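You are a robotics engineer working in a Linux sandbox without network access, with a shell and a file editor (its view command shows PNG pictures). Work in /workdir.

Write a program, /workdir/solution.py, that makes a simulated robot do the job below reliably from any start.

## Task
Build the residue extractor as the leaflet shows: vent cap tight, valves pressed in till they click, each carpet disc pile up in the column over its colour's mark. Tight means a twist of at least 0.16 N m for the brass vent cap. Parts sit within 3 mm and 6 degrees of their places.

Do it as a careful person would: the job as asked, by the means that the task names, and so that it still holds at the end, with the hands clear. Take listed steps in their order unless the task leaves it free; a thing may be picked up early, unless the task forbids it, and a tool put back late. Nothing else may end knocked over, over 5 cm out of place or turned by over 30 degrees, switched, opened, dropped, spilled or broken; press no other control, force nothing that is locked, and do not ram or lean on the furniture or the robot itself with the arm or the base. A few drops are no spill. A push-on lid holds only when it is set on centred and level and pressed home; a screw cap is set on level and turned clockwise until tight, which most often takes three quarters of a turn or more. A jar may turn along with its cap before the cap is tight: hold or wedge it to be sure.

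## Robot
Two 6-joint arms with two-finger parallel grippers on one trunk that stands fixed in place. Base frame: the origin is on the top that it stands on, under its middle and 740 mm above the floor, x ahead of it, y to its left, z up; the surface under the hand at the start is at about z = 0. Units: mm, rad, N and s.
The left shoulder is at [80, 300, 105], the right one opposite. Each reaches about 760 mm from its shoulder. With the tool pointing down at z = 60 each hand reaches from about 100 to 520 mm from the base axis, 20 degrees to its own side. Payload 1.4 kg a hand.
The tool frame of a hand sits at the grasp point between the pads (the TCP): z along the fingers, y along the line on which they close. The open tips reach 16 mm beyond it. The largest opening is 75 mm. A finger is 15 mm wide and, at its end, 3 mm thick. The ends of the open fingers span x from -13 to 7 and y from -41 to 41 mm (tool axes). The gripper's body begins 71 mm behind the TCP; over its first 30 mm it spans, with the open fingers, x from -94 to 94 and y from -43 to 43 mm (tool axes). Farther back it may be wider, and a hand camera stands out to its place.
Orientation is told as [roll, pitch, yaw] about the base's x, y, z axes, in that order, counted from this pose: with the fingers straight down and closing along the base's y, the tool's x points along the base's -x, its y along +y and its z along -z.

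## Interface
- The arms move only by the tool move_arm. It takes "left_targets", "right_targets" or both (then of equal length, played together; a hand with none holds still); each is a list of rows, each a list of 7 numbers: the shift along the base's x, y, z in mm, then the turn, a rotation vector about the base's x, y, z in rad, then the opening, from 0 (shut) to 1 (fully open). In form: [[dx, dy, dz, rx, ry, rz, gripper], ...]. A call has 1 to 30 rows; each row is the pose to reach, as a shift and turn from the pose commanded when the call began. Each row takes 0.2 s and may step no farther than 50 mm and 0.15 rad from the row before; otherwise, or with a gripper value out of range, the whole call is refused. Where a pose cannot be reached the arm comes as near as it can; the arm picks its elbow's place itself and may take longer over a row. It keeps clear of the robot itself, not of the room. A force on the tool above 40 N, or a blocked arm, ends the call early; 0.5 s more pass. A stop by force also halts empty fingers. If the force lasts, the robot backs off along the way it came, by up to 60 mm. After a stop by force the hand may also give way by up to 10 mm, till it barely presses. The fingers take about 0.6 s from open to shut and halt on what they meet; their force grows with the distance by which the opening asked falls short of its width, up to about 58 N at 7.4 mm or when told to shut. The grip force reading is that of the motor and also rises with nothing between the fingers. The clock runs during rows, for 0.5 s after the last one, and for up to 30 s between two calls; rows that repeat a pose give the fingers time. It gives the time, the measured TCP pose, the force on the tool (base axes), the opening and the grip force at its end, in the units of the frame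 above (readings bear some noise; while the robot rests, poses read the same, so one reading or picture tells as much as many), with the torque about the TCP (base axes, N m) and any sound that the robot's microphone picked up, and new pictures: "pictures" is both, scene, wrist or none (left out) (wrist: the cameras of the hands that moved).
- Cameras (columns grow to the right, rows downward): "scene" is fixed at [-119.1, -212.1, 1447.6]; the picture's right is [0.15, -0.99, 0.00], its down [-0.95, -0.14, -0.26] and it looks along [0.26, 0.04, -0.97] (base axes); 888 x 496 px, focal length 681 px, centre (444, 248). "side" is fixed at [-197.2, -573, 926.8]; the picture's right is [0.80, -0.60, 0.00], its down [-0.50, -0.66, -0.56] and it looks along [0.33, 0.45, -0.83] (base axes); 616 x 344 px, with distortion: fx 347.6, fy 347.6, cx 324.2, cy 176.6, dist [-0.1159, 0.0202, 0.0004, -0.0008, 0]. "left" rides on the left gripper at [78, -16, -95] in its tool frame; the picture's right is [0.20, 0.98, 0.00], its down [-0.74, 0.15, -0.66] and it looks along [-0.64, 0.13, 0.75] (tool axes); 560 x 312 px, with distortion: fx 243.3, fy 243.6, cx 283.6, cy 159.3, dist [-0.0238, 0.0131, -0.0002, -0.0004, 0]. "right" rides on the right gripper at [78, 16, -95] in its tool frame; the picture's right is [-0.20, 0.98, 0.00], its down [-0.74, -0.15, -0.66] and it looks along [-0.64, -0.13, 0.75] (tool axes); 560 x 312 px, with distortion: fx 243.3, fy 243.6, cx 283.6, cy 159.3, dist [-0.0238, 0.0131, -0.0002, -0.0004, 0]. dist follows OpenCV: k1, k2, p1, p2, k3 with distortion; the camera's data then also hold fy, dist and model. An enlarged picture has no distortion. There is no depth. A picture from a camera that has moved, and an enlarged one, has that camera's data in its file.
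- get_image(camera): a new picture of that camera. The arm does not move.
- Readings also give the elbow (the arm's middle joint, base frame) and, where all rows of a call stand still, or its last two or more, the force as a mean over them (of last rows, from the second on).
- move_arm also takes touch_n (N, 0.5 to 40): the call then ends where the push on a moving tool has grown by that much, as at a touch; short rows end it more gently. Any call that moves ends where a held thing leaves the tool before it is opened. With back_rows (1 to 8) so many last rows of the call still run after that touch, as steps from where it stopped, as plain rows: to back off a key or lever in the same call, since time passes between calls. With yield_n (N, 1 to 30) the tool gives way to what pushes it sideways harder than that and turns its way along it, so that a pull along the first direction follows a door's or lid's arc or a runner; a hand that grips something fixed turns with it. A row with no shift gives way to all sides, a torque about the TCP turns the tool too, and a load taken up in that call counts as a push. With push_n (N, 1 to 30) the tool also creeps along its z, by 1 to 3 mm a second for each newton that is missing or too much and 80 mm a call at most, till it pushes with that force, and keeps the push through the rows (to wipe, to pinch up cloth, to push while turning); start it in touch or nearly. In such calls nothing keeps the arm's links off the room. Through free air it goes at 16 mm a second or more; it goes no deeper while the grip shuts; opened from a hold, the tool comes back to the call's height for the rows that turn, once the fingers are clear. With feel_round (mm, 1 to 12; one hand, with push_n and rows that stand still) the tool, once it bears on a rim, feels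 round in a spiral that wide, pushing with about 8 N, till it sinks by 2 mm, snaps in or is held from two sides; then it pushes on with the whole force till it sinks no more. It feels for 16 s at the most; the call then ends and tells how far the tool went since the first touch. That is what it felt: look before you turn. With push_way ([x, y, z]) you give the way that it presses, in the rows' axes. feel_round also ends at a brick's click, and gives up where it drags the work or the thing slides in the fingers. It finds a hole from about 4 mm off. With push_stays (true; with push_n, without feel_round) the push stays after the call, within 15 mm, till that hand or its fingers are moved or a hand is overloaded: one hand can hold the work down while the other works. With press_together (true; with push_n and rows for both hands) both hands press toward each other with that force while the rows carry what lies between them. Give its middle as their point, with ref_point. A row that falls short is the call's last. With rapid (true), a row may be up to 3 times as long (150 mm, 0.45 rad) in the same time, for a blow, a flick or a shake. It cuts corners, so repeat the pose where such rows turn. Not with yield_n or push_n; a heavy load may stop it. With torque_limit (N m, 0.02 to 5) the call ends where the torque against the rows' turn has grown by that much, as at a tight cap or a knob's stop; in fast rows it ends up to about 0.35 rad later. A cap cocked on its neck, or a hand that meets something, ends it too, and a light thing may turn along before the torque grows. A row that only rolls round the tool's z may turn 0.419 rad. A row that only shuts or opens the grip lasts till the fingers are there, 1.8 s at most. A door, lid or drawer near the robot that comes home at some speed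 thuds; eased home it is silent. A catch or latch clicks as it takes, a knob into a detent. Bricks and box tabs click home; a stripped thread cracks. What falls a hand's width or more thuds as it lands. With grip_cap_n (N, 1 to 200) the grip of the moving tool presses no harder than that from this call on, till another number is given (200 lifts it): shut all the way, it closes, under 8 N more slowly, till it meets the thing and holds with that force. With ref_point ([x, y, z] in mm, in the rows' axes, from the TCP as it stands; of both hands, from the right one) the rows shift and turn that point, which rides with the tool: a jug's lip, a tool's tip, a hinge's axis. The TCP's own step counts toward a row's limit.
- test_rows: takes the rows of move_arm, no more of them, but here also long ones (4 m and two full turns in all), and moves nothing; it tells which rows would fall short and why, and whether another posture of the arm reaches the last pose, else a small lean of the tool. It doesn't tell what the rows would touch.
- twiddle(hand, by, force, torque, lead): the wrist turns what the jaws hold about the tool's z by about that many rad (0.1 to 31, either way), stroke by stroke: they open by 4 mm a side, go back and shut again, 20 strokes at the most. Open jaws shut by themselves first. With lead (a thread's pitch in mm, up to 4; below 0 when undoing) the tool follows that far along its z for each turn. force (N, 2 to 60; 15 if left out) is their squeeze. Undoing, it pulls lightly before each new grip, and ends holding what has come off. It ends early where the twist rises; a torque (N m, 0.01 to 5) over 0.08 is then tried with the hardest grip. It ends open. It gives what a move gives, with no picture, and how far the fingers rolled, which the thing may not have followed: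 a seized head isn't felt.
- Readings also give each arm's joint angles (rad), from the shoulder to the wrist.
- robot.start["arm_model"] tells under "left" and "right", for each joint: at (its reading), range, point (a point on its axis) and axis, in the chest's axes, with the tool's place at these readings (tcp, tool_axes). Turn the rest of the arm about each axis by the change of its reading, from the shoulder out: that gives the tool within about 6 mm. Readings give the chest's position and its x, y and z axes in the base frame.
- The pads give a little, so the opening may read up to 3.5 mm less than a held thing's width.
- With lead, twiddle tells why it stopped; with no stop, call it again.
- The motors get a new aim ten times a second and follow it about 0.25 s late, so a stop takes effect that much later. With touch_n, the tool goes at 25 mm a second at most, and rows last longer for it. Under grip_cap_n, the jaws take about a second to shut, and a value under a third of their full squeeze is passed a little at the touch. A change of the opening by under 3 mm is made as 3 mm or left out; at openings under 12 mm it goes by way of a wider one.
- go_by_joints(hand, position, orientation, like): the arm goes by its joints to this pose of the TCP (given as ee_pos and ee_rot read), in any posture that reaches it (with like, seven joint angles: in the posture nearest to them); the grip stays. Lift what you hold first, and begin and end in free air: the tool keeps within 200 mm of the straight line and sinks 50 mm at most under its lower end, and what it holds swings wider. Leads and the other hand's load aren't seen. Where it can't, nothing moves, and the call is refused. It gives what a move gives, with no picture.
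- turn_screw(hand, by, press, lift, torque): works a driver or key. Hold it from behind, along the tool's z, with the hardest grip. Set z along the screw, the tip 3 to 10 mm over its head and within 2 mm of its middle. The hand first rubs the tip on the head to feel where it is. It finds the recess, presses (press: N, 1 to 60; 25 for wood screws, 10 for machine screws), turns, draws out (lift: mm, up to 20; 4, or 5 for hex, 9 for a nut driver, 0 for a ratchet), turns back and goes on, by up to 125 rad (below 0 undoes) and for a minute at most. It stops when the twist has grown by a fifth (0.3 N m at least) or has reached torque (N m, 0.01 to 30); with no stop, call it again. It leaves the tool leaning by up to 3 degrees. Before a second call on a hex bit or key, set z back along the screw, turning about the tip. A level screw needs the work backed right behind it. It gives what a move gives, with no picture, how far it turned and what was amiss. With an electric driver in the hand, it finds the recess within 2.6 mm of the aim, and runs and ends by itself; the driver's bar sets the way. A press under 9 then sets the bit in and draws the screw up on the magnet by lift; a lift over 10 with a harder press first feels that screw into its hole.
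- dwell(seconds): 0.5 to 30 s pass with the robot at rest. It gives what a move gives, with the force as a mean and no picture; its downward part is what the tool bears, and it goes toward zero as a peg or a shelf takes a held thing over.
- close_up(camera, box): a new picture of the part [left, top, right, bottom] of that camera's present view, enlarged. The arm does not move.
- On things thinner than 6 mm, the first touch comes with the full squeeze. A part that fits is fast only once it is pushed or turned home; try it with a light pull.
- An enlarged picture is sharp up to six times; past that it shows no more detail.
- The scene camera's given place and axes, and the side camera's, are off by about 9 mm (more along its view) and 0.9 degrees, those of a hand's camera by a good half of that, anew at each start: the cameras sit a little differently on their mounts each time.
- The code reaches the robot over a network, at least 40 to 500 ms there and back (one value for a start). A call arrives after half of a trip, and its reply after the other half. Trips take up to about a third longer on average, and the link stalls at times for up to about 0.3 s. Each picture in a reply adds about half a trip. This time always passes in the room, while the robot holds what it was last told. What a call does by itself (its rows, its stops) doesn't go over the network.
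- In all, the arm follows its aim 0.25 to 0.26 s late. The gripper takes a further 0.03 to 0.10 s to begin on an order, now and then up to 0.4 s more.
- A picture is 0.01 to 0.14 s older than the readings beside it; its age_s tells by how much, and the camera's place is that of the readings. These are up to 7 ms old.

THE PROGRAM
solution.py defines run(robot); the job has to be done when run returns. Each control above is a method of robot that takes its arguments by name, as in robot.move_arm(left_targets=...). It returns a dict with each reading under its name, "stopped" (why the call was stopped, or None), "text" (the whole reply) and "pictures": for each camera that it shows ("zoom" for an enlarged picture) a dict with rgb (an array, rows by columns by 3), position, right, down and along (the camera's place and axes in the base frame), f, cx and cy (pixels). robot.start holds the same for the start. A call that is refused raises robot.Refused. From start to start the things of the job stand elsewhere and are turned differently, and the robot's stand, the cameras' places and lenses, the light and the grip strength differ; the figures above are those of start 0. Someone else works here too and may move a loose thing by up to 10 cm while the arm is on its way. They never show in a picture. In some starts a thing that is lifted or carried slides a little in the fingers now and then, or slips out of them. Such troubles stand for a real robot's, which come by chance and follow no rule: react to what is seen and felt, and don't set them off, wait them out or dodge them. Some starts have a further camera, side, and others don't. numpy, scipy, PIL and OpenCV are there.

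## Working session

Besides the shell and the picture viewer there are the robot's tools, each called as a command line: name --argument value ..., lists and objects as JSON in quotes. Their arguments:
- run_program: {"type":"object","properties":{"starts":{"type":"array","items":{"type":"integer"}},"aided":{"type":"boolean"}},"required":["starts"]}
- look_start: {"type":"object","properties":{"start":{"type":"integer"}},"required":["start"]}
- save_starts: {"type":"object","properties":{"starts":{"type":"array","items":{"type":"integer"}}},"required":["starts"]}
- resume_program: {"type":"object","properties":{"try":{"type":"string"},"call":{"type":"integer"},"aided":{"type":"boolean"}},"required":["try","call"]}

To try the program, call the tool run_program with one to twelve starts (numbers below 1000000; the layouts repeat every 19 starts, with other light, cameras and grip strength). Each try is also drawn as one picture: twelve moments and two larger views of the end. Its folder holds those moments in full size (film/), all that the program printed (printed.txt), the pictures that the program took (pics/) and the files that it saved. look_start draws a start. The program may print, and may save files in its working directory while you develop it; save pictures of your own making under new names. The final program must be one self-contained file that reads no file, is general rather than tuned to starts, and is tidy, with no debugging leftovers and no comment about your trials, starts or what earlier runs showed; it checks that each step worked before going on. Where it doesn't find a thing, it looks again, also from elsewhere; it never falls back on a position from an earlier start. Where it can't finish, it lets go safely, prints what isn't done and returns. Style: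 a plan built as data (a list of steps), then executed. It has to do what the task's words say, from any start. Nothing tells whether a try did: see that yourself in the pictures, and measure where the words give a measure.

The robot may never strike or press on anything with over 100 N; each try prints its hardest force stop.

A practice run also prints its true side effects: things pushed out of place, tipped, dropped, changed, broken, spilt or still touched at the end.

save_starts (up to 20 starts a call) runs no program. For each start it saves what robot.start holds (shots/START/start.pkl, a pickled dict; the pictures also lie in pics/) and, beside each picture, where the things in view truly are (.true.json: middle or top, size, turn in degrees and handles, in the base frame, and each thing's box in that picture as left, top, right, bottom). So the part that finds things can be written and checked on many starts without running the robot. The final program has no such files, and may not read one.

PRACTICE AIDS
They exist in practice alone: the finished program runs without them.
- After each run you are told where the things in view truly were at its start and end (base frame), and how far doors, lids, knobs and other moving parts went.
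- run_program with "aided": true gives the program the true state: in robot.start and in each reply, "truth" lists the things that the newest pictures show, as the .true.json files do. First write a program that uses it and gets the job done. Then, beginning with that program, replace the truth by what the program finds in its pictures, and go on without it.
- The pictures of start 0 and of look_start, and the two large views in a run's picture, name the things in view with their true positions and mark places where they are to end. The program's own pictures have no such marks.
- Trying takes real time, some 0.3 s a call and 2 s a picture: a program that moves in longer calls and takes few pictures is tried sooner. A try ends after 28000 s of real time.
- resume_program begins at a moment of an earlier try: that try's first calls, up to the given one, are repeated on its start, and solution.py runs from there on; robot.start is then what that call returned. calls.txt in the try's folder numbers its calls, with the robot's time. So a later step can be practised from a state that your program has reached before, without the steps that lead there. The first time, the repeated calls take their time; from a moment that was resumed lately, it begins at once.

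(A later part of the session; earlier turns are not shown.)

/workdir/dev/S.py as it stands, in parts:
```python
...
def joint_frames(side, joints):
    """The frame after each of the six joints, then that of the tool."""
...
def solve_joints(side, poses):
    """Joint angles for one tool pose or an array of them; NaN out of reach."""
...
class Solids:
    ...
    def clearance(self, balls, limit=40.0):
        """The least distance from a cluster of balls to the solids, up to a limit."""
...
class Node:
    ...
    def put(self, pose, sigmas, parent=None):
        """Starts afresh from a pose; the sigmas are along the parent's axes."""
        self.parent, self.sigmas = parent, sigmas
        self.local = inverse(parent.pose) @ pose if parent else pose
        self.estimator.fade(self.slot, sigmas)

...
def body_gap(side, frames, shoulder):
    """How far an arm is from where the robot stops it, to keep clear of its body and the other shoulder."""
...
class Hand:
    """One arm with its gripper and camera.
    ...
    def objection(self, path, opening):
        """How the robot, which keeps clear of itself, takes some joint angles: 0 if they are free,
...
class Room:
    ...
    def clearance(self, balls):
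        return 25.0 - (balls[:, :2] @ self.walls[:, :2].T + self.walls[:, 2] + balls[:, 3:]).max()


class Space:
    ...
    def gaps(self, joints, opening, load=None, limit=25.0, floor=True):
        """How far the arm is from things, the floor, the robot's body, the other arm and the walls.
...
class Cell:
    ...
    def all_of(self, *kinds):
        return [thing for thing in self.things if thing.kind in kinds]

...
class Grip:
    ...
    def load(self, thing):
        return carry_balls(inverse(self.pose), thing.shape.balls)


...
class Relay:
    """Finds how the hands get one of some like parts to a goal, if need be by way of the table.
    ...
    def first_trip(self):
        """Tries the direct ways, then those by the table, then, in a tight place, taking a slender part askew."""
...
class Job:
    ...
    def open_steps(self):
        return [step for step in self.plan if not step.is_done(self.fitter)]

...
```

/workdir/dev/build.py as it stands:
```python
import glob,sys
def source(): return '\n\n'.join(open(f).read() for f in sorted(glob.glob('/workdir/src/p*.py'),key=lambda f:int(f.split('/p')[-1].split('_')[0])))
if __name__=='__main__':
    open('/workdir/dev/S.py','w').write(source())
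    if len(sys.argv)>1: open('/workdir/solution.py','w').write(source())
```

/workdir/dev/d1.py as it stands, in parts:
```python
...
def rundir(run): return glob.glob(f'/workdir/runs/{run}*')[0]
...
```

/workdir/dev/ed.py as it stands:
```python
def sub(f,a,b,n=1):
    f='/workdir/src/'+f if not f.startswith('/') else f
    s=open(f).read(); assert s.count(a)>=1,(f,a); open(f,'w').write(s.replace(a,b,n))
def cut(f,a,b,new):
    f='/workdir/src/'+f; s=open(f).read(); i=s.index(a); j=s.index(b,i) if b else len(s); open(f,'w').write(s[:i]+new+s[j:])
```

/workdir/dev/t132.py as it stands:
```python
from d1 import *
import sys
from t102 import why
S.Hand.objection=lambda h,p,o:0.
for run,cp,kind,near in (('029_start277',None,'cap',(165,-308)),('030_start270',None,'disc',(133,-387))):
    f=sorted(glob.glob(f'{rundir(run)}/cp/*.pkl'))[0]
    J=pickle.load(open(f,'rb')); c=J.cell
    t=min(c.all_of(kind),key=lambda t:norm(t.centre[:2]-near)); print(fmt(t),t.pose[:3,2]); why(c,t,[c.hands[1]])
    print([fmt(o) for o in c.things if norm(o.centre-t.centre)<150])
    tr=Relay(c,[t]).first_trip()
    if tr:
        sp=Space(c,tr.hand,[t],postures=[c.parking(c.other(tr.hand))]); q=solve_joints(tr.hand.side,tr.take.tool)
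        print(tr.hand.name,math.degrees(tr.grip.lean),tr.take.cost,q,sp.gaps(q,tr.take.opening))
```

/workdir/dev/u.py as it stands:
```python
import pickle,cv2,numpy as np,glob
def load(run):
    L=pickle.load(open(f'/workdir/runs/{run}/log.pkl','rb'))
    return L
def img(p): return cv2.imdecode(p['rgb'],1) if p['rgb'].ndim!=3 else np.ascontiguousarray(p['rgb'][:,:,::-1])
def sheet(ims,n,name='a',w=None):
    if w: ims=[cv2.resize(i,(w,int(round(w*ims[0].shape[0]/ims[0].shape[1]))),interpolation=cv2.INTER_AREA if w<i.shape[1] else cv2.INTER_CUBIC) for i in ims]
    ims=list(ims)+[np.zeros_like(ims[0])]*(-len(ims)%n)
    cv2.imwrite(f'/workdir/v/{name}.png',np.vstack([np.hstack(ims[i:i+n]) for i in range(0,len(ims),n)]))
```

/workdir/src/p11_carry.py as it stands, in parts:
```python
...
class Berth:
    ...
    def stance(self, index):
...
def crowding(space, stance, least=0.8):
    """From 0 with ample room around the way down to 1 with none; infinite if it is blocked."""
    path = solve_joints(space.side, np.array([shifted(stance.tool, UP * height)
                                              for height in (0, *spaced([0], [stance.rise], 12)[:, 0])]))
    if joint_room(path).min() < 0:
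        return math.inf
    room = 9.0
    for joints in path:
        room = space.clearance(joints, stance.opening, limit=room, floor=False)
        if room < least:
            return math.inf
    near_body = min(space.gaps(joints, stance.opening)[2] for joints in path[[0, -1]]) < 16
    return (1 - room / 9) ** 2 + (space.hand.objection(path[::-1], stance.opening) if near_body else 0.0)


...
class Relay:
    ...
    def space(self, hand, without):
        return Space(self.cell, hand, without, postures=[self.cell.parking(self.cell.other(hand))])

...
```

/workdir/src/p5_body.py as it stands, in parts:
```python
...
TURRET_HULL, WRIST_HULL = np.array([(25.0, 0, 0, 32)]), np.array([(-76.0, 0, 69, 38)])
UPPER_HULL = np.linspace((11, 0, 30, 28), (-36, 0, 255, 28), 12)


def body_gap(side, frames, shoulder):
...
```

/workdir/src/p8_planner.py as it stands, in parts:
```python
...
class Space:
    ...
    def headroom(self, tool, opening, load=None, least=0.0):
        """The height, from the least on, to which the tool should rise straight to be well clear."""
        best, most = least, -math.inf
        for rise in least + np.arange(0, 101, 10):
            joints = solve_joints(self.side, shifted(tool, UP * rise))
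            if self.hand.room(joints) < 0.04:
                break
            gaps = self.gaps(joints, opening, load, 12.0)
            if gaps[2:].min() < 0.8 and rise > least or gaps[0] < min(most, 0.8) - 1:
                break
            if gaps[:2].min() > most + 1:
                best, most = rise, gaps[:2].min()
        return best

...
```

```bash
cd /workdir/dev; python - <<'EOF'
from ed import sub
sub('p11_carry.py','''    """From 0 with ample room around the way down to 1 with none; infinite if it is blocked."""
''','''    """From 0 with ample room around the way down to 1 or more with none; infinite if it is blocked.
    Close to the robot's body, whose outline is only roughly known, the robot has the last word."""
''')
sub('p11_carry.py','''    room = 9.0
    for joints in path:
        room = space.clearance(joints, stance.opening, limit=room, floor=False)
        if room < least:
            return math.inf
    near_body = min(space.gaps(joints, stance.opening)[2] for joints in path[[0, -1]]) < 16
    return (1 - room / 9) ** 2 + (space.hand.objection(path[::-1], stance.opening) if near_body else 0.0)
''','''    room, body = 9.0, math.inf
    for joints in path:
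        things, floor, own, other, walls = space.gaps(joints, stance.opening, limit=16.0, floor=False)
        room, body = min(room, things, floor, other, walls), min(body, own)
        if room < least or body < -10:
            return math.inf
    tightness = max(1 - room / 9, (9 - body) / 14) ** 2
    return tightness + (space.hand.objection(path[::-1], stance.opening) if body < 16 else 0.0)
''')
EOF
python build.py; python t132.py; python t125.py
```

```text
cap@[165,-308,8] [0.01 0.   1.  ]
right cap@[165,-308,8] in range 681 best room 0.51 rough ok 297 {'things': 101, 'body': 194, 'ok': 1, 'walls': 1}
     [ 2. 25.  1. 25. 25.] 24 [-0.71 -0.09  2.5   1.08 -0.23  0.56]
     [-0. 25.  1. 25. 25.] 16 [-0.03 -0.8   2.7   0.99  0.13  0.47]
['foot@[58,-300,1]', 'base@[269,-346,44]', 'disc@[118,-427,6]', 'cap@[165,-308,8]', 'valve@[152,-374,9]']
disc@[136,-386,6] [0. 0. 1.]
right disc@[136,-386,6] in range 1492 best room 0.55 rough ok 814 {'body': 224, 'things': 73, 'ok': 3}
     [ 3. 25.  7. 25. 25.] 24 [-0.95  0.12  2.31  1.13 -0.04  0.09]
     [ 3. 25.  6. 25. 25.] 24 [-0.94  0.11  2.31  1.14 -0.04  0.09]
['foot@[59,-301,2]', 'base@[271,-343,44]', 'vial@[127,-491,28]', 'disc@[136,-386,6]', 'vial@[136,-294,28]']
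right 0.0 1.1864742679458755 [-0.63 -0.43  2.59  0.98  0.   -0.63] [ 3.4   2.95  2.16 25.   25.  ]
030_start270 put vial 4 into the rack vial@[132,-295,28] right final True lean 8 h 45 skew [-14.   0.   0.] cost 2.3 0.6 q [ 0.19 -0.36  2.45  1.29  0.16  0.49] gaps [ 4. 25.  3. 25. 25.] [ 8. 25.  1. 25. 25.] op 43.0 tests 80 cpu 11
030_start282 put the red disc into its column disc@[123,-378,6] right final True lean 32 h 10 skew [-0. -0. -0.] cost 1.0 2.8 q [-0.83  0.22  2.28  1.2   0.02 -0.04] gaps [10.  5.  6. 25. 25.] [25. 25.  2. 25. 25.] op 35.5 tests 40 cpu 10
030_start280 set valve 4 into its port valve@[133,-216,10] right final False lean 104 h 23 skew [ 0. -0. -0.] cost 1.4 0.1 q [ 0.46 -0.12  2.47  1.14 -0.06  1.02] gaps [ 4.  1.  4. 25. 25.] [12. 25.  4. 25. 25.] op 35.0 tests 87 cpu 9
030_start283 set valve 4 into its port valve@[38,-127,10] right final False lean 96 h 23 skew [-0.  0.  0.] cost 0.7 0.1 q [ 1.48 -0.14  2.39  0.87 -0.28 -0.25] gaps [ 5.  1.  6. 25. 25.] [12. 25. 19. 25. 25.] op 35.0 tests 22 cpu 7
```

```bash
cd /workdir/dev; cat > t134.py <<'EOF'
from d1 import *
import sys
S.Hand.objection=lambda h,p,o:0.
f=sorted(glob.glob(f'{rundir("029_start277")}/cp/*.pkl'))[0]
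J=pickle.load(open(f,'rb')); c=J.cell; F=J.fitter; F.strays={}
t=c.all_of('cap')[0]; st=J.open_steps()[0]
R=Relay(c,[t],partial(F.berth_at,st.seat)); b=R.takes[1][0]; h=c.hands[1]
for i,g in enumerate(R.grips):
    s=b.stance(i)
    if s.cost<math.inf:
        q=solve_joints(h.side,s.tool); print(i,round(math.degrees(g.lean)),round(s.cost,2),q.round(2),b.space.gaps(q,s.opening).round(1),b.space.gaps(solve_joints(h.side,s.above),s.opening).round(1),s.opening, R.puts[1][0].stance(i).cost)
tr=R.first_trip(); print(tr and (math.degrees(tr.grip.lean),tr.take.cost,tr.put.cost,tr.final))
L=pickle.load(open(rundir('029_start277')+'/log.pkl','rb'))
for n in range(278,296):
    m,k,r=L[n-1]
    if m=='move_arm':
        a,b_,_,c_,dd,e,f=r['right_joint angles']; side=-1; q=np.array([-side*a,b_,c_,dd,-side*(e-np.pi/2),-side*f]); print(n,q.round(2),r['right_ee_pos'],r['right_opening'],round(body_gap(side,joint_frames(side,q),np.array([[0,300,105,30.]]*3)),1))
EOF
python t134.py
```

```text
30 24 1.78 [-0.71 -0.09  2.5   1.08 -0.23  0.56] [ 2.1  4.9  5.6 25.  25. ] [ 2.2 25.   0.9 25.  25. ] 43.4 0.17408662341317668
31 24 1.76 [-0.7  -0.1   2.52  1.07 -0.23  0.57] [ 2.3  2.4  4.6 25.  25. ] [ 3.  25.  -1.6 25.  25. ] 43.4 1.1587857912418713
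32 16 4.17 [-0.63 -0.25  2.55  1.06 -0.17  0.66] [ 4.1  5.5 -3.3 25.  25. ] [ 6.  25.  -6.5 25.  25. ] 43.4 0.1721888478679625
33 16 5.13 [-0.62 -0.25  2.57  1.05 -0.17  0.67] [ 4.8  2.6 -3.8 25.  25. ] [ 4.8 25.  -8.9 25.  25. ] 43.4 1.0488756526326022
None
282 [-0.7  -0.24  2.3   1.38 -0.24  0.56] [174.3, -314.7, 90.3] 43.0 6.5
286 [-0.7  -0.11  2.51  1.06 -0.22  0.55] [168.3, -314.8, 20.0] 43.0 8.5
288 [-0.7  -0.11  2.51  1.05 -0.22  0.55] [170.7, -316.7, 19.0] 43.0 10.6
289 [-0.7  -0.11  2.51  1.05 -0.22  0.55] [170.7, -316.8, 19.0] 26.5 10.6
290 [-0.7  -0.24  2.31  1.36 -0.22  0.55] [173.7, -318.8, 85.9] 26.5 6.4
292 [-0.17 -0.06  1.98  1.21  0.39 -1.47] [291.8, -446.0, 130.4] 26.5 128.3
294 [-0.17 -0.06  1.98  1.21  0.39 -1.47] [291.9, -445.9, 130.5] 26.5 128.3
```

```bash
cd /workdir/dev; python - <<'EOF'
from ed import sub
sub('p8_planner.py','''            if gaps[2:].min() < 0.8 and rise > least or''','''            if min(gaps[2] + BODY_DOUBT, *gaps[3:]) < 0.8 and rise > least or''')
sub('p11_carry.py','''body < -10:''','''body < -BODY_DOUBT:''')
sub('p5_body.py','''UPPER_HULL = np.linspace((11, 0, 30, 28), (-36, 0, 255, 28), 12)
''','''UPPER_HULL = np.linspace((11, 0, 30, 28), (-36, 0, 255, 28), 12)
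BODY_DOUBT = 8.0
''')
EOF
python build.py; python t134.py | head -6; python t125.py; GAP=-3 timeout 400 python t50.py 017_start194 017_start201 2>&1 | cut -c1-700
```

```text
30 24 1.78 [-0.71 -0.09  2.5   1.08 -0.23  0.56] [ 2.1  4.9  5.6 25.  25. ] [ 2.2 25.   0.9 25.  25. ] 43.4 0.17408662341317668
31 24 1.76 [-0.7  -0.1   2.52  1.07 -0.23  0.57] [ 2.3  2.4  4.6 25.  25. ] [ 3.  25.  -1.6 25.  25. ] 43.4 1.1587857912418713
32 16 4.17 [-0.63 -0.25  2.55  1.06 -0.17  0.66] [ 4.1  5.5 -3.3 25.  25. ] [ 6.  25.  -6.5 25.  25. ] 43.4 0.1721888478679625
(24.000000000000004, np.float64(1.7796798217922245), np.float64(0.17408662341317668), True)
282 [-0.7  -0.24  2.3   1.38 -0.24  0.56] [174.3, -314.7, 90.3] 43.0 6.5
286 [-0.7  -0.11  2.51  1.06 -0.22  0.55] [168.3, -314.8, 20.0] 43.0 8.5
030_start270 put vial 4 into the rack vial@[132,-295,28] right final True lean 8 h 45 skew [-14.   0.   0.] cost 2.3 0.6 q [ 0.19 -0.36  2.45  1.29  0.16  0.49] gaps [ 4. 25.  3. 25. 25.] [ 8. 25.  1. 25. 25.] op 43.0 tests 64 cpu 11
030_start282 put the red disc into its column disc@[123,-378,6] right final True lean 32 h 10 skew [-0. -0. -0.] cost 1.0 2.8 q [-0.83  0.22  2.28  1.2   0.02 -0.04] gaps [10.  5.  6. 25. 25.] [25. 25.  2. 25. 25.] op 35.5 tests 34 cpu 9
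030_start280 set valve 4 into its port valve@[133,-216,10] right final False lean 104 h 23 skew [ 0. -0. -0.] cost 1.4 0.1 q [ 0.46 -0.12  2.47  1.14 -0.06  1.02] gaps [ 4.  1.  4. 25. 25.] [12. 25.  4. 25. 25.] op 35.0 tests 77 cpu 8
030_start283 set valve 4 into its port valve@[38,-127,10] right final False lean 96 h 23 skew [-0.  0.  0.] cost 0.7 0.1 q [ 1.48 -0.14  2.39  0.87 -0.28 -0.25] gaps [ 5.  1.  6. 25. 25.] [12. 25. 19. 25. 25.] op 35.0 tests 20 cpu 8
017_start194 L4 trips 20 tests 321 cpu 85 capR24:0.0+0.0 stroke26 [R0:0.0] racR24:0.0+0.0 viaR16:0.0+0.1 viaR8:0.0+0.6 viaR8:0.0+0.5 viaR0:1.5+0.5 lidR0:0.1+0.3 valR48:0.1+1.9 valL80:0.1+3.2 valR64:0.2+2.7 valR72:0.0+2.8 colR40:0.0+0.0 colR40:0.0+0.7 colR56:0.2+1.1 colR64:0.0+2.3 disR24:0.0+2.0 disR~16:0.2+0.0 disR24:0.0+2.0 disR24:0.0+2.0 disR24:0.1+2.0
017_start201 L11 trips 24 tests 481 cpu 84 capR24:1.2+0.2 stroke26 [R0:0.0] racR24:0.0+0.0 viaR16:0.0+0.1 viaR8:0.0+0.6 viaR8:0.0+0.5 viaR~56:0.9+0.1 viaR16:0.0+0.1 lidR8:0.1+0.3 valR72:0.3+2.2 valR~96:0.0+0.1 valR56:0.1+1.2 valL~112:0.2+0.5 valR56:0.2+1.3 valR~88:0.6+0.1 valR56:0.1+1.2 colR32:0.1+0.0 colR40:0.0+0.7 colR48:0.0+0.9 colR32:0.0+1.2 disR24:0.3+2.0 disR24:0.2+2.0 disR24:1.1+2.0 disR~16:0.1+0.0 disR24:0.0+1.9
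```

```bash
cd /workdir; rm -rf src_bak6; cp -r src src_bak6; cat solution.py; df -h /workdir | tail -1; ps aux | grep python | head
```

```text
import sys; sys.path.insert(0,'/workdir/dev')
import d2
d2.S.MOST_TROUBLES=14; d2.trimmed((),3400,6)
def run(robot): d2.go(robot)
/dev/vda        252G   21G   62G  25% /
agent    15023  0.0  0.0   4320  2616 ?        S    23:01   0:00 grep python
```

run_program --starts '[286,287,288,289,290,291,293,295,296,299,301,302]'

```text
start 286: the program ran to its end; ended at 2234 s after 2737 calls; force stops 0; side effects: none; picture: runs/032_start286/film.png
truly, at the start (base frame, mm): orange vial rack middle [410.0, 114.0, 31.0], turned 180.0 degrees; white extractor lid middle [419.0, -110.0, 21.0], turned 100.0 degrees; collecting vial middle [130.0, -394.0, 28.0], turned 101.0 degrees; filter column middle [158.0, 196.0, 34.0], turned 11.0 degrees; blue carpet disc middle [448.0, -434.0, 7.0], turned 69.0 degrees; collecting vial middle [170.0, -91.0, 28.0], turned 49.0 degrees; filter column middle [379.0, 254.0, 42.0], turned 3.0 degrees; yellow carpet disc middle [134.0, -163.0, 7.0], turned -53.0 degrees; collecting vial middle [287.0, -278.0, 28.0], turned 35.0 degrees; filter column middle [290.0, 343.0, 34.0], turned 121.0 degrees; red carpet disc middle [143.0, -348.0, 7.0], turned -48.0 degrees; collecting vial middle [456.0, -343.0, 28.0], turned 161.0 degrees; filter column middle [432.0, 38.0, 34.0], turned 137.0 degrees; green carpet disc middle [433.0, -243.0, 7.0], turned -98.0 degrees; teal flow valve middle [149.0, 14.0, 10.0], turned 5.0 degrees; teal flow valve middle [161.0, 267.0, 10.0], turned 85.0 degrees
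truly, at the end (base frame, mm): orange vial rack middle [289.0, -59.0, 46.0], turned 90.0 degrees; white extractor lid middle [290.0, -59.0, 101.0], turned 90.0 degrees; collecting vial middle [289.0, -119.0, 47.0], turned 162.0 degrees; filter column middle [291.0, -39.0, 164.0], turned -17.0 degrees; blue carpet disc middle [291.0, 0.0, 195.0], turned 122.0 degrees; collecting vial middle [289.0, 1.0, 47.0], turned 34.0 degrees; filter column middle [379.0, 254.0, 42.0], turned 3.0 degrees; yellow carpet disc middle [291.0, -39.0, 195.0], turned -36.0 degrees; collecting vial middle [288.0, -79.0, 47.0], turned 127.0 degrees; filter column middle [291.0, -79.0, 164.0], turned 30.0 degrees; red carpet disc middle [291.0, -79.0, 195.0], turned -77.0 degrees; collecting vial middle [289.0, -39.0, 47.0], turned -109.0 degrees; filter column middle [290.0, 0.0, 164.0], turned 107.0 degrees; green carpet disc middle [433.0, -243.0, 7.0], turned -98.0 degrees; teal flow valve middle [290.0, -79.0, 127.0], turned -158.0 degrees; teal flow valve middle [161.0, 267.0, 10.0], turned 85.0 degrees
Trouble: there is no room for the fingers at the valve
Trouble: there is no room for the fingers at the valve
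Trouble: there is no room for the fingers at the valve
Trouble: there is no room for the fingers at the valve
Trouble: there is no room for the fingers at the valve
Trouble: there is no room for the fingers at the valve
SKIP set valve 4 into its port
The extractor is built.

start 287: the program ran to its end; ended at 2109 s after 1680 calls; force stops 0; side effects: none; picture: runs/032_start287/film.png
truly, at the start (base frame, mm): orange vial rack middle [410.0, -238.0, 31.0], turned 82.0 degrees; white extractor lid middle [237.0, -538.0, 21.0], turned 179.0 degrees; collecting vial middle [188.0, -310.0, 28.0], turned -87.0 degrees; filter column middle [139.0, -23.0, 34.0], turned 78.0 degrees; blue carpet disc middle [186.0, -720.0, 7.0], turned 176.0 degrees; collecting vial middle [122.0, -234.0, 28.0], turned 43.0 degrees; filter column middle [140.0, -133.0, 34.0], turned -167.0 degrees; yellow carpet disc middle [362.0, -465.0, 7.0], turned 147.0 degrees; collecting vial middle [98.0, -640.0, 28.0], turned -83.0 degrees; filter column middle [315.0, 72.0, 34.0], turned -168.0 degrees; red carpet disc middle [487.0, -557.0, 7.0], turned -175.0 degrees; collecting vial middle [276.0, -683.0, 28.0], turned -32.0 degrees; filter column middle [479.0, 22.0, 34.0], turned -60.0 degrees; green carpet disc middle [446.0, -417.0, 7.0], turned 75.0 degrees; teal flow valve middle [199.0, -72.0, 11.0], turned -90.0 degrees; teal flow valve middle [110.0, 41.0, 10.0], turned 119.0 degrees
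truly, at the end (base frame, mm): orange vial rack middle [289.0, -311.0, 46.0], turned 90.0 degrees; white extractor lid middle [291.0, -310.0, 101.0], turned 90.0 degrees; filter column middle [291.0, -250.0, 164.0], turned 18.0 degrees; blue carpet disc middle [291.0, -250.0, 195.0], turned -95.0 degrees; filter column middle [291.0, -370.0, 164.0], turned 102.0 degrees; yellow carpet disc middle [292.0, -291.0, 195.0], turned 88.0 degrees; filter column middle [291.0, -291.0, 164.0], turned 178.0 degrees; red carpet disc middle [292.0, -331.0, 195.0], turned -158.0 degrees; filter column middle [291.0, -330.0, 164.0], turned -71.0 degrees; green carpet disc middle [292.0, -371.0, 195.0], turned 106.0 degrees; teal flow valve middle [291.0, -370.0, 127.0], turned 82.0 degrees; teal flow valve middle [291.0, -330.0, 127.0], turned -144.0 degrees; teal flow valve middle [291.0, -290.0, 127.0], turned -166.0 degrees; teal flow valve middle [290.0, -250.0, 127.0], turned 96.0 degrees; brass vent cap middle [290.0, -450.0, 89.0], turned 99.0 degrees; residue extractor middle [278.0, -340.0, 46.0], turned -90.0 degrees
The extractor is built.

start 288: the program ran to its end; ended at 2768 s after 3303 calls; force stops 0; side effects: none; picture: runs/032_start288/film.png
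truly, at the start (base frame, mm): orange vial rack middle [378.0, -32.0, 31.0], turned -90.0 degrees; white extractor lid middle [425.0, -286.0, 21.0], turned -97.0 degrees; collecting vial middle [508.0, -495.0, 28.0], turned -108.0 degrees; filter column middle [230.0, 280.0, 34.0], turned -66.0 degrees; blue carpet disc middle [410.0, -442.0, 7.0], turned 85.0 degrees; collecting vial middle [121.0, -144.0, 28.0], turned -136.0 degrees; filter column middle [450.0, 74.0, 34.0], turned -19.0 degrees; yellow carpet disc middle [161.0, -423.0, 7.0], turned 132.0 degrees; collecting vial middle [503.0, -447.0, 28.0], turned 130.0 degrees; filter column middle [87.0, -2.0, 34.0], turned 123.0 degrees; red carpet disc middle [147.0, -471.0, 7.0], turned -155.0 degrees; collecting vial middle [444.0, -122.0, 28.0], turned 71.0 degrees; filter column middle [212.0, 118.0, 42.0], turned 98.0 degrees; green carpet disc middle [202.0, -393.0, 7.0], turned 66.0 degrees; teal flow valve middle [308.0, 259.0, 10.0], turned 128.0 degrees; teal flow valve middle [134.0, 201.0, 10.0], turned -168.0 degrees
truly, at the end (base frame, mm): orange vial rack middle [290.0, -111.0, 46.0], turned -91.0 degrees; white extractor lid middle [290.0, -110.0, 101.0], turned -90.0 degrees; filter column middle [289.0, -170.0, 164.0], turned -66.0 degrees; blue carpet disc middle [290.0, -51.0, 195.0], turned -100.0 degrees; filter column middle [290.0, -50.0, 164.0], turned -4.0 degrees; yellow carpet disc middle [290.0, -89.0, 195.0], turned 176.0 degrees; filter column middle [290.0, -90.0, 164.0], turned 32.0 degrees; red carpet disc middle [290.0, -131.0, 195.0], turned -37.0 degrees; filter column middle [290.0, -130.0, 164.0], turned 51.0 degrees; green carpet disc middle [290.0, -169.0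, 195.0], turned -176.0 degrees; teal flow valve middle [290.0, -130.0, 127.0], turned 170.0 degrees; teal flow valve middle [290.0, -170.0, 127.0], turned 147.0 degrees; teal flow valve middle [290.0, -90.0, 127.0], turned -115.0 degrees; teal flow valve middle [290.0, -50.0, 127.0], turned 176.0 degrees; brass vent cap middle [289.0, -250.0, 93.0], turned -96.0 degrees; disc stand middle [290.0, -430.0, 9.0], turned -90.0 degrees
Trouble: the left arm cannot keep to a straight line
Trouble: the left arm was stopped: stopped in row 6 (left hand): the held thing left the tool; the commanded pose is now the measured one
Trouble: no way was found to bring a cap to its place
Trouble: the cap is no longer where it was
Trouble: no cap was found
SKIP set the vent cap on
Trouble: there is no room for the fingers at the valve
The extractor is built.

start 289: the program ran to its end; ended at 3777 s after 2455 calls; force stops 0; side effects: res column3 is still touched; picture: runs/032_start289/film.png
truly, at the start (base frame, mm): orange vial rack middle [390.0, -235.0, 31.0], turned 91.0 degrees; white extractor lid middle [444.0, -455.0, 21.0], turned -88.0 degrees; collecting vial middle [433.0, -589.0, 28.0], turned 156.0 degrees; filter column middle [241.0, 100.0, 34.0], turned -69.0 degrees; blue carpet disc middle [440.0, -677.0, 7.0], turned -137.0 degrees; collecting vial middle [186.0, -192.0, 28.0], turned -115.0 degrees; filter column middle [439.0, 115.0, 34.0], turned -64.0 degrees; yellow carpet disc middle [143.0, -383.0, 7.0], turned 173.0 degrees; collecting vial middle [135.0, -487.0, 28.0], turned -156.0 degrees; filter column middle [93.0, -140.0, 11.0], turned 169.0 degrees; red carpet disc middle [235.0, -702.0, 7.0], turned -155.0 degrees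; collecting vial middle [141.0, -293.0, 28.0], turned -168.0 degrees; filter column middle [176.0, 7.0, 11.0], turned -144.0 degrees; green carpet disc middle [374.0, -449.0, 7.0], turned 113.0 degrees; teal flow valve middle [457.0, -86.0, 10.0], turned -116.0 degrees; teal flow valve middle [135.0, -57.0, 10.0], turned 62.0 degrees
truly, at the end (base frame, mm): orange vial rack middle [289.0, -311.0, 46.0], turned 90.0 degrees; white extractor lid middle [291.0, -310.0, 101.0], turned -90.0 degrees; collecting vial middle [289.0, -331.0, 47.0], turned 109.0 degrees; filter column middle [291.0, -290.0, 164.0], turned -86.0 degrees; blue carpet disc middle [292.0, -250.0, 195.0], turned -77.0 degrees; collecting vial middle [289.0, -251.0, 47.0], turned -129.0 degrees; filter column middle [291.0, -250.0, 164.0], turned -96.0 degrees; yellow carpet disc middle [143.0, -383.0, 7.0], turned 173.0 degrees; collecting vial middle [289.0, -291.0, 47.0], turned 8.0 degrees; filter column middle [291.0, -330.0, 164.0], turned 175.0 degrees; red carpet disc middle [235.0, -702.0, 7.0], turned -155.0 degrees; filter column middle [293.0, -365.0, 164.0], turned 13.0 degrees; teal flow valve middle [291.0, -250.0, 127.0], turned 136.0 degrees; teal flow valve middle [291.0, -290.0, 127.0], turned 75.0 degrees; teal flow valve middle [291.0, -369.0, 128.0], turned -90.0 degrees; teal flow valve middle [291.0, -330.0, 127.0], turned -140.0 degrees
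Trouble: no free path for the right arm
Trouble: the valve is no longer where it was
Trouble: the column is no longer where it was
Trouble: the column is no longer where it was
Trouble: no way was found to bring a disc to its place
Trouble: no way was found to bring a disc to its place
Trouble: no way was found to bring a disc to its place
Trouble: no way was found to bring a disc to its place
Not done: put the yellow disc into its column; put the red disc into its column; put the green disc into its column

start 290: the program ran to its end; ended at 1666 s after 1443 calls; force stops 0; side effects: none; picture: runs/032_start290/film.png
truly, at the start (base frame, mm): orange vial rack middle [415.0, 59.0, 31.0], turned -97.0 degrees; white extractor lid middle [431.0, -175.0, 21.0], turned -90.0 degrees; collecting vial middle [146.0, 67.0, 28.0], turned 130.0 degrees; filter column middle [249.0, 389.0, 34.0], turned 35.0 degrees; blue carpet disc middle [131.0, -77.0, 7.0], turned -13.0 degrees; collecting vial middle [33.0, -111.0, 28.0], turned 158.0 degrees; filter column middle [524.0, 270.0, 34.0], turned -41.0 degrees; yellow carpet disc middle [383.0, -380.0, 7.0], turned 119.0 degrees; collecting vial middle [348.0, -218.0, 28.0], turned 95.0 degrees; filter column middle [343.0, 348.0, 34.0], turned -126.0 degrees; red carpet disc middle [335.0, -400.0, 7.0], turned 117.0 degrees; collecting vial middle [156.0, -168.0, 28.0], turned -28.0 degrees; filter column middle [149.0, 249.0, 34.0], turned -107.0 degrees; green carpet disc middle [361.0, -143.0, 7.0], turned -59.0 degrees; teal flow valve middle [310.0, 418.0, 10.0], turned 48.0 degrees; teal flow valve middle [483.0, 57.0, 10.0], turned -7.0 degrees
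truly, at the end (base frame, mm): orange vial rack middle [289.0, -10.0, 46.0], turned -90.0 degrees; white extractor lid middle [290.0, -10.0, 101.0], turned -90.0 degrees; collecting vial middle [289.0, -70.0, 47.0], turned 145.0 degrees; filter column middle [290.0, -30.0, 164.0], turned -117.0 degrees; blue carpet disc middle [291.0, 50.0, 195.0], turned 17.0 degrees; collecting vial middle [289.0, 10.0, 47.0], turned -170.0 degrees; filter column middle [291.0, 50.0, 164.0], turned -86.0 degrees; yellow carpet disc middle [291.0, 10.0, 195.0], turned -131.0 degrees; filter column middle [291.0, 10.0, 164.0], turned 143.0 degrees; red carpet disc middle [290.0, -29.0, 195.0], turned 175.0 degrees; collecting vial middle [289.0, 49.0, 47.0], turned -44.0 degrees; filter column middle [290.0, -70.0, 164.0], turned 163.0 degrees; green carpet disc middle [290.0, -70.0, 195.0], turned -133.0 degrees; teal flow valve middle [290.0, 10.0, 127.0], turned -177.0 degrees; teal flow valve middle [290.0, -70.0, 127.0], turned -162.0 degrees; teal flow valve middle [291.0, 50.0, 127.0], turned 114.0 degrees
The extractor is built.

start 291: the program ran to its end; ended at 1691 s after 1345 calls; force stops 0; side effects: none; picture: runs/032_start291/film.png
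truly, at the start (base frame, mm): orange vial rack middle [441.0, 31.0, 31.0], turned -89.0 degrees; white extractor lid middle [435.0, -205.0, 21.0], turned -90.0 degrees; collecting vial middle [462.0, -440.0, 28.0], turned 56.0 degrees; filter column middle [230.0, 265.0, 34.0], turned 102.0 degrees; blue carpet disc middle [269.0, -347.0, 7.0], turned 78.0 degrees; collecting vial middle [244.0, -289.0, 28.0], turned 169.0 degrees; filter column middle [211.0, 146.0, 42.0], turned 37.0 degrees; yellow carpet disc middle [179.0, -428.0, 7.0], turned 100.0 degrees; collecting vial middle [309.0, -269.0, 28.0], turned -101.0 degrees; filter column middle [375.0, -28.0, 34.0], turned 25.0 degrees; red carpet disc middle [156.0, -363.0, 7.0], turned -30.0 degrees; collecting vial middle [428.0, -351.0, 28.0], turned 2.0 degrees; filter column middle [145.0, 126.0, 42.0], turned -72.0 degrees; green carpet disc middle [175.0, -144.0, 7.0], turned -128.0 degrees; teal flow valve middle [485.0, 200.0, 10.0], turned 170.0 degrees; teal flow valve middle [130.0, -110.0, 10.0], turned 75.0 degrees
truly, at the end (base frame, mm): orange vial rack middle [289.0, -61.0, 46.0], turned -90.0 degrees; white extractor lid middle [291.0, -60.0, 101.0], turned -90.0 degrees; filter column middle [291.0, -121.0, 164.0], turned 2.0 degrees; blue carpet disc middle [291.0, 1.0, 195.0], turned -160.0 degrees; filter column middle [291.0, -80.0, 164.0], turned 37.0 degrees; yellow carpet disc middle [291.0, -39.0, 195.0], turned -144.0 degrees; filter column middle [291.0, 0.0, 164.0], turned 87.0 degrees; red carpet disc middle [291.0, -79.0, 195.0], turned 123.0 degrees; collecting vial middle [289.0, -121.0, 47.0], turned 106.0 degrees; filter column middle [291.0, -40.0, 164.0],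 turned -73.0 degrees; green carpet disc middle [292.0, -121.0, 195.0], turned -117.0 degrees; teal flow valve middle [291.0, -40.0, 127.0], turned -164.0 degrees; teal flow valve middle [291.0, 0.0, 127.0], turned -142.0 degrees; teal flow valve middle [291.0, -80.0, 127.0], turned 165.0 degrees; teal flow valve middle [291.0, -120.0, 127.0], turned -178.0 degrees; brass vent cap middle [290.0, -200.0, 89.0], turned -72.0 degrees
The extractor is built.

start 293: the program ran to its end; ended at 1948 s after 1597 calls; force stops 0; side effects: none; picture: runs/032_start293/film.png
truly, at the start (base frame, mm): orange vial rack middle [437.0, -26.0, 31.0], turned -93.0 degrees; white extractor lid middle [435.0, -255.0, 21.0], turned -90.0 degrees; collecting vial middle [133.0, 16.0, 28.0], turned 56.0 degrees; filter column middle [187.0, 57.0, 34.0], turned -22.0 degrees; blue carpet disc middle [409.0, -479.0, 7.0], turned 37.0 degrees; collecting vial middle [540.0, -438.0, 28.0], turned 14.0 degrees; filter column middle [317.0, 61.0, 34.0], turned -161.0 degrees; yellow carpet disc middle [134.0, -286.0, 7.0], turned 165.0 degrees; collecting vial middle [368.0, -182.0, 28.0], turned -164.0 degrees; filter column middle [126.0, 202.0, 34.0], turned 21.0 degrees; red carpet disc middle [162.0, -401.0, 7.0], turned -133.0 degrees; collecting vial middle [248.0, -326.0, 28.0], turned -26.0 degrees; filter column middle [508.0, 131.0, 34.0], turned -87.0 degrees; green carpet disc middle [197.0, -213.0, 7.0], turned 5.0 degrees; teal flow valve middle [373.0, -57.0, 10.0], turned 178.0 degrees; teal flow valve middle [546.0, 240.0, 10.0], turned -49.0 degrees
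truly, at the end (base frame, mm): orange vial rack middle [290.0, -110.0, 46.0], turned -90.0 degrees; white extractor lid middle [290.0, -109.0, 101.0], turned -90.0 degrees; filter column middle [291.0, -90.0, 164.0], turned -20.0 degrees; blue carpet disc middle [291.0, -49.0, 195.0], turned 113.0 degrees; filter column middle [290.0, -49.0, 164.0], turned -177.0 degrees; yellow carpet disc middle [291.0, -90.0, 195.0], turned 108.0 degrees; filter column middle [290.0, -170.0, 164.0], turned -68.0 degrees; red carpet disc middle [291.0, -129.0, 195.0], turned -72.0 degrees; filter column middle [291.0, -129.0, 164.0], turned -165.0 degrees; green carpet disc middle [290.0, -169.0, 195.0], turned 67.0 degrees; teal flow valve middle [290.0, -129.0, 127.0], turned -166.0 degrees; teal flow valve middle [290.0, -49.0, 127.0], turned 138.0 degrees; teal flow valve middle [290.0, -89.0, 127.0], turned -179.0 degrees; teal flow valve middle [290.0, -170.0, 127.0], turned 151.0 degrees; brass vent cap middle [290.0, -250.0, 89.0], turned -109.0 degrees; disc stand middle [273.0, -422.0, 9.0], turned -100.0 degrees
The extractor is built.

start 295: the program ran to its end; ended at 1837 s after 1751 calls; force stops 0; side effects: none; picture: runs/032_start295/film.png
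truly, at the start (base frame, mm): orange vial rack middle [442.0, -125.0, 31.0], turned -92.0 degrees; white extractor lid middle [399.0, -394.0, 21.0], turned -91.0 degrees; collecting vial middle [137.0, -106.0, 28.0], turned 62.0 degrees; filter column middle [367.0, -47.0, 34.0], turned -162.0 degrees; blue carpet disc middle [256.0, -437.0, 7.0], turned 112.0 degrees; collecting vial middle [84.0, -559.0, 28.0], turned -135.0 degrees; filter column middle [344.0, 196.0, 34.0], turned -109.0 degrees; yellow carpet disc middle [207.0, -599.0, 7.0], turned 64.0 degrees; collecting vial middle [311.0, -598.0, 28.0], turned 70.0 degrees; filter column middle [64.0, -79.0, 34.0], turned 68.0 degrees; red carpet disc middle [146.0, -364.0, 7.0], turned -116.0 degrees; collecting vial middle [124.0, -131.0, 11.0], turned -92.0 degrees; filter column middle [181.0, -52.0, 34.0], turned -66.0 degrees; green carpet disc middle [453.0, -556.0, 7.0], turned -73.0 degrees; teal flow valve middle [463.0, 33.0, 10.0], turned 99.0 degrees; teal flow valve middle [371.0, -175.0, 10.0], turned 98.0 degrees
truly, at the end (base frame, mm): orange vial rack middle [290.0, -211.0, 46.0], turned -90.0 degrees; white extractor lid middle [291.0, -209.0, 101.0], turned 90.0 degrees; filter column middle [290.0, -270.0, 164.0], turned -132.0 degrees; blue carpet disc middle [292.0, -149.0, 195.0], turned 62.0 degrees; filter column middle [291.0, -189.0, 164.0], turned -110.0 degrees; yellow carpet disc middle [292.0, -189.0, 195.0], turned 153.0 degrees; filter column middle [291.0, -229.0, 164.0], turned 10.0 degrees; red carpet disc middle [292.0, -228.0, 195.0], turned 155.0 degrees; filter column middle [291.0, -150.0, 164.0], turned -51.0 degrees; green carpet disc middle [291.0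, -271.0, 195.0], turned -27.0 degrees; teal flow valve middle [291.0, -189.0, 127.0], turned -145.0 degrees; teal flow valve middle [291.0, -229.0, 127.0], turned 149.0 degrees; teal flow valve middle [291.0, -149.0, 127.0], turned 105.0 degrees; teal flow valve middle [290.0, -270.0, 127.0], turned -156.0 degrees; brass vent cap middle [290.0, -350.0, 89.0], turned 118.0 degrees; disc stand middle [222.0, -467.0, 9.0], turned -112.0 degrees
The extractor is built.

start 296: the program ran to its end; ended at 3500 s after 2069 calls; force stops 0; side effects: none; picture: runs/032_start296/film.png
truly, at the start (base frame, mm): orange vial rack middle [423.0, -260.0, 31.0], turned -80.0 degrees; white extractor lid middle [441.0, -474.0, 21.0], turned -90.0 degrees; collecting vial middle [562.0, -671.0, 28.0], turned 160.0 degrees; filter column middle [227.0, -147.0, 34.0], turned -173.0 degrees; blue carpet disc middle [347.0, -621.0, 15.0], turned -5.0 degrees; collecting vial middle [326.0, -565.0, 28.0], turned -148.0 degrees; filter column middle [220.0, -46.0, 42.0], turned -128.0 degrees; yellow carpet disc middle [208.0, -502.0, 7.0], turned -104.0 degrees; collecting vial middle [75.0, -544.0, 28.0], turned 63.0 degrees; filter column middle [89.0, -84.0, 34.0], turned -162.0 degrees; red carpet disc middle [129.0, -425.0, 7.0], turned 72.0 degrees; collecting vial middle [130.0, -563.0, 28.0], turned 122.0 degrees; filter column middle [462.0, -88.0, 34.0], turned -40.0 degrees; green carpet disc middle [366.0, -417.0, 7.0], turned -153.0 degrees; teal flow valve middle [135.0, 24.0, 10.0], turned -147.0 degrees; teal flow valve middle [162.0, -372.0, 10.0], turned 175.0 degrees
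truly, at the end (base frame, mm): orange vial rack middle [289.0, -310.0, 46.0], turned -90.0 degrees; white extractor lid middle [290.0, -310.0, 101.0], turned 90.0 degrees; collecting vial middle [289.0, -369.0, 47.0], turned 173.0 degrees; filter column middle [290.0, -370.0, 164.0], turned 98.0 degrees; blue carpet disc middle [291.0, -249.0, 195.0], turned 10.0 degrees; collecting vial middle [289.0, -290.0, 47.0], turned -16.0 degrees; filter column middle [290.0, -249.0, 164.0], turned -173.0 degrees; yellow carpet disc middle [208.0, -502.0, 7.0], turned -104.0 degrees; collecting vial middle [289.0, -249.0, 47.0], turned 152.0 degrees; filter column middle [290.0, -330.0, 164.0], turned 167.0 degrees; red carpet disc middle [129.0, -425.0, 7.0], turned 72.0 degrees; collecting vial middle [289.0, -329.0, 47.0], turned 107.0 degrees; filter column middle [290.0, -290.0, 164.0], turned -26.0 degrees; green carpet disc middle [345.0, -414.0, 7.0], turned -168.0 degrees; teal flow valve middle [290.0, -290.0, 127.0], turned -122.0 degrees; teal flow valve middle [290.0, -370.0, 127.0], turned -159.0 degrees
Trouble: the right arm was stopped: stopped in row 7 (right hand): the held thing left the tool; the commanded pose is now the measured one
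Trouble: no lid was found
Trouble: no lid was found
Trouble: no lid was found
Trouble: no lid was found
Not done: put the yellow disc into its column; put the red disc into its column; put the green disc into its column

start 299: the program ran to its end; ended at 1771 s after 1610 calls; force stops 0; side effects: none; picture: runs/032_start299/film.png
truly, at the start (base frame, mm): orange vial rack middle [442.0, -224.0, 31.0], turned -93.0 degrees; white extractor lid middle [428.0, -442.0, 21.0], turned -86.0 degrees; collecting vial middle [322.0, -715.0, 28.0], turned -66.0 degrees; filter column middle [503.0, -20.0, 34.0], turned 2.0 degrees; blue carpet disc middle [148.0, -493.0, 7.0], turned 168.0 degrees; collecting vial middle [409.0, -685.0, 28.0], turned -2.0 degrees; filter column middle [257.0, -41.0, 42.0], turned 136.0 degrees; yellow carpet disc middle [268.0, -634.0, 15.0], turned -28.0 degrees; collecting vial middle [103.0, -564.0, 28.0], turned 33.0 degrees; filter column middle [288.0, -132.0, 34.0], turned 47.0 degrees; red carpet disc middle [333.0, -524.0, 7.0], turned 26.0 degrees; collecting vial middle [176.0, -290.0, 28.0], turned -97.0 degrees; filter column middle [362.0, -140.0, 34.0], turned -159.0 degrees; green carpet disc middle [107.0, -506.0, 7.0], turned 136.0 degrees; teal flow valve middle [128.0, -216.0, 10.0], turned 148.0 degrees; teal flow valve middle [235.0, 19.0, 11.0], turned 144.0 degrees
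truly, at the end (base frame, mm): orange vial rack middle [289.0, -310.0, 46.0], turned -90.0 degrees; white extractor lid middle [291.0, -310.0, 101.0], turned -90.0 degrees; filter column middle [290.0, -249.0, 164.0], turned -13.0 degrees; blue carpet disc middle [290.0, -248.0, 195.0], turned -104.0 degrees; filter column middle [291.0, -329.0, 164.0], turned 122.0 degrees; yellow carpet disc middle [290.0, -290.0, 195.0], turned 1.0 degrees; filter column middle [290.0, -369.0, 164.0], turned -43.0 degrees; red carpet disc middle [292.0, -329.0, 195.0], turned 56.0 degrees; filter column middle [290.0, -290.0, 164.0], turned -127.0 degrees; green carpet disc middle [291.0, -369.0, 195.0], turned -149.0 degrees; teal flow valve middle [291.0, -370.0, 127.0], turned -160.0 degrees; teal flow valve middle [291.0, -249.0, 127.0], turned 95.0 degrees; teal flow valve middle [291.0, -330.0, 127.0], turned 160.0 degrees; teal flow valve middle [291.0, -290.0, 127.0], turned -135.0 degrees; brass vent cap middle [290.0, -450.0, 89.0], turned 61.0 degrees; residue extractor middle [278.0, -340.0, 46.0], turned -90.0 degrees
Trouble: the vial is no longer where it was
The extractor is built.

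start 301: the program ran to its end; ended at 2675 s after 1942 calls; force stops 0; side effects: none; picture: runs/032_start301/film.png
truly, at the start (base frame, mm): orange vial rack middle [440.0, -121.0, 31.0], turned -83.0 degrees; white extractor lid middle [434.0, -349.0, 21.0], turned -92.0 degrees; collecting vial middle [329.0, -425.0, 28.0], turned 2.0 degrees; filter column middle [361.0, -5.0, 34.0], turned -36.0 degrees; blue carpet disc middle [359.0, -314.0, 7.0], turned -171.0 degrees; collecting vial middle [312.0, -586.0, 28.0], turned -169.0 degrees; filter column middle [119.0, -28.0, 34.0], turned 40.0 degrees; yellow carpet disc middle [410.0, -575.0, 7.0], turned 17.0 degrees; collecting vial middle [133.0, -172.0, 28.0], turned 133.0 degrees; filter column middle [167.0, -118.0, 34.0], turned 63.0 degrees; red carpet disc middle [114.0, -380.0, 7.0], turned 129.0 degrees; collecting vial middle [547.0, -478.0, 28.0], turned -93.0 degrees; filter column middle [216.0, -31.0, 34.0], turned -52.0 degrees; green carpet disc middle [152.0, -581.0, 7.0], turned -98.0 degrees; teal flow valve middle [231.0, 185.0, 10.0], turned 116.0 degrees; teal flow valve middle [468.0, 96.0, 10.0], turned -54.0 degrees
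truly, at the end (base frame, mm): orange vial rack middle [289.0, -209.0, 46.0], turned -90.0 degrees; white extractor lid middle [291.0, -209.0, 101.0], turned 90.0 degrees; filter column middle [292.0, -149.0, 164.0], turned -51.0 degrees; blue carpet disc middle [292.0, -150.0, 195.0], turned 32.0 degrees; filter column middle [291.0, -229.0, 164.0], turned 27.0 degrees; yellow carpet disc middle [291.0, -189.0, 195.0], turned 79.0 degrees; filter column middle [291.0, -269.0, 164.0], turned 95.0 degrees; red carpet disc middle [291.0, -229.0, 195.0], turned -126.0 degrees; filter column middle [291.0, -189.0, 164.0], turned -49.0 degrees; green carpet disc middle [290.0, -270.0, 195.0], turned -22.0 degrees; teal flow valve middle [291.0, -149.0, 127.0], turned 120.0 degrees; teal flow valve middle [291.0, -269.0, 127.0], turned 175.0 degrees; teal flow valve middle [291.0, -229.0, 127.0], turned -110.0 degrees; teal flow valve middle [291.0, -189.0, 127.0], turned -178.0 degrees; brass vent cap middle [290.0, -350.0, 89.0], turned 100.0 degrees; disc stand middle [290.0, -530.0, 9.0], turned -90.0 degrees
Trouble: the disc would not go in
Trouble: there is no room for the fingers at the disc
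Trouble: there is no room for the fingers at the disc
The extractor is built.

start 302: the program ran to its end; ended at 3048 s after 1985 calls; force stops 2, the hardest at 40 N; side effects: none; picture: runs/032_start302/film.png
truly, at the start (base frame, mm): orange vial rack middle [456.0, -63.0, 31.0], turned 136.0 degrees; white extractor lid middle [637.0, -201.0, 21.0], turned -46.0 degrees; collecting vial middle [602.0, -263.0, 28.0], turned 74.0 degrees; filter column middle [282.0, 99.0, 34.0], turned 164.0 degrees; blue carpet disc middle [641.0, -540.0, 7.0], turned -26.0 degrees; collecting vial middle [759.0, -435.0, 28.0], turned 157.0 degrees; filter column middle [375.0, 147.0, 34.0], turned 124.0 degrees; yellow carpet disc middle [493.0, -473.0, 7.0], turned -119.0 degrees; collecting vial middle [344.0, -377.0, 28.0], turned 70.0 degrees; filter column middle [284.0, 199.0, 34.0], turned -16.0 degrees; red carpet disc middle [465.0, -396.0, 7.0], turned 136.0 degrees; collecting vial middle [496.0, -559.0, 28.0], turned -127.0 degrees; filter column middle [190.0, 42.0, 13.0], turned -117.0 degrees; green carpet disc middle [731.0, -336.0, 15.0], turned 175.0 degrees; teal flow valve middle [268.0, -99.0, 10.0], turned 100.0 degrees; teal flow valve middle [140.0, 55.0, 10.0], turned 126.0 degrees
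truly, at the end (base frame, mm): orange vial rack middle [423.0, -226.0, 46.0], turned 135.0 degrees; white extractor lid middle [424.0, -227.0, 101.0], turned -45.0 degrees; collecting vial middle [437.0, -240.0, 47.0], turned 25.0 degrees; filter column middle [382.0, -184.0, 164.0], turned 117.0 degrees; blue carpet disc middle [382.0, -185.0, 195.0], turned -9.0 degrees; collecting vial middle [465.0, -269.0, 47.0], turned -120.0 degrees; filter column middle [410.0, -213.0, 164.0], turned 32.0 degrees; yellow carpet disc middle [410.0, -214.0, 195.0], turned -89.0 degrees; collecting vial middle [380.0, -184.0, 47.0], turned 131.0 degrees; filter column middle [438.0, -241.0, 164.0], turned -109.0 degrees; red carpet disc middle [439.0, -241.0, 195.0], turned 122.0 degrees; collecting vial middle [409.0, -212.0, 47.0], turned -143.0 degrees; filter column middle [465.0, -270.0, 164.0], turned -176.0 degrees; green carpet disc middle [731.0, -336.0, 15.0], turned 175.0 degrees; teal flow valve middle [410.0, -213.0, 127.0], turned -162.0 degrees; teal flow valve middle [438.0, -241.0, 127.0], turned -146.0 degrees
Trouble: the vial is no longer where it was
Trouble: the disc is no longer where it was
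Trouble: the disc is no longer where it was
Trouble: the disc is no longer where it was
Trouble: the disc is no longer where it was
Trouble: there is no room for the fingers at the disc
Trouble: no way was found to bring a disc to its place
Trouble: the left arm did not get where it was sent
Trouble: the left arm did not get where it was sent
Trouble: the left arm did not get where it was sent
Trouble: the left arm did not get where it was sent
Trouble: the left arm did not get where it was sent
Trouble: the left arm was stopped: stopped in row 30 (left hand): the force on the tool passed its limit at 40 N (the readings are from after the stop); the commanded pose is now the measured one
Trouble: the left arm did not get where it was sent
Not done: put the green disc into its column
```

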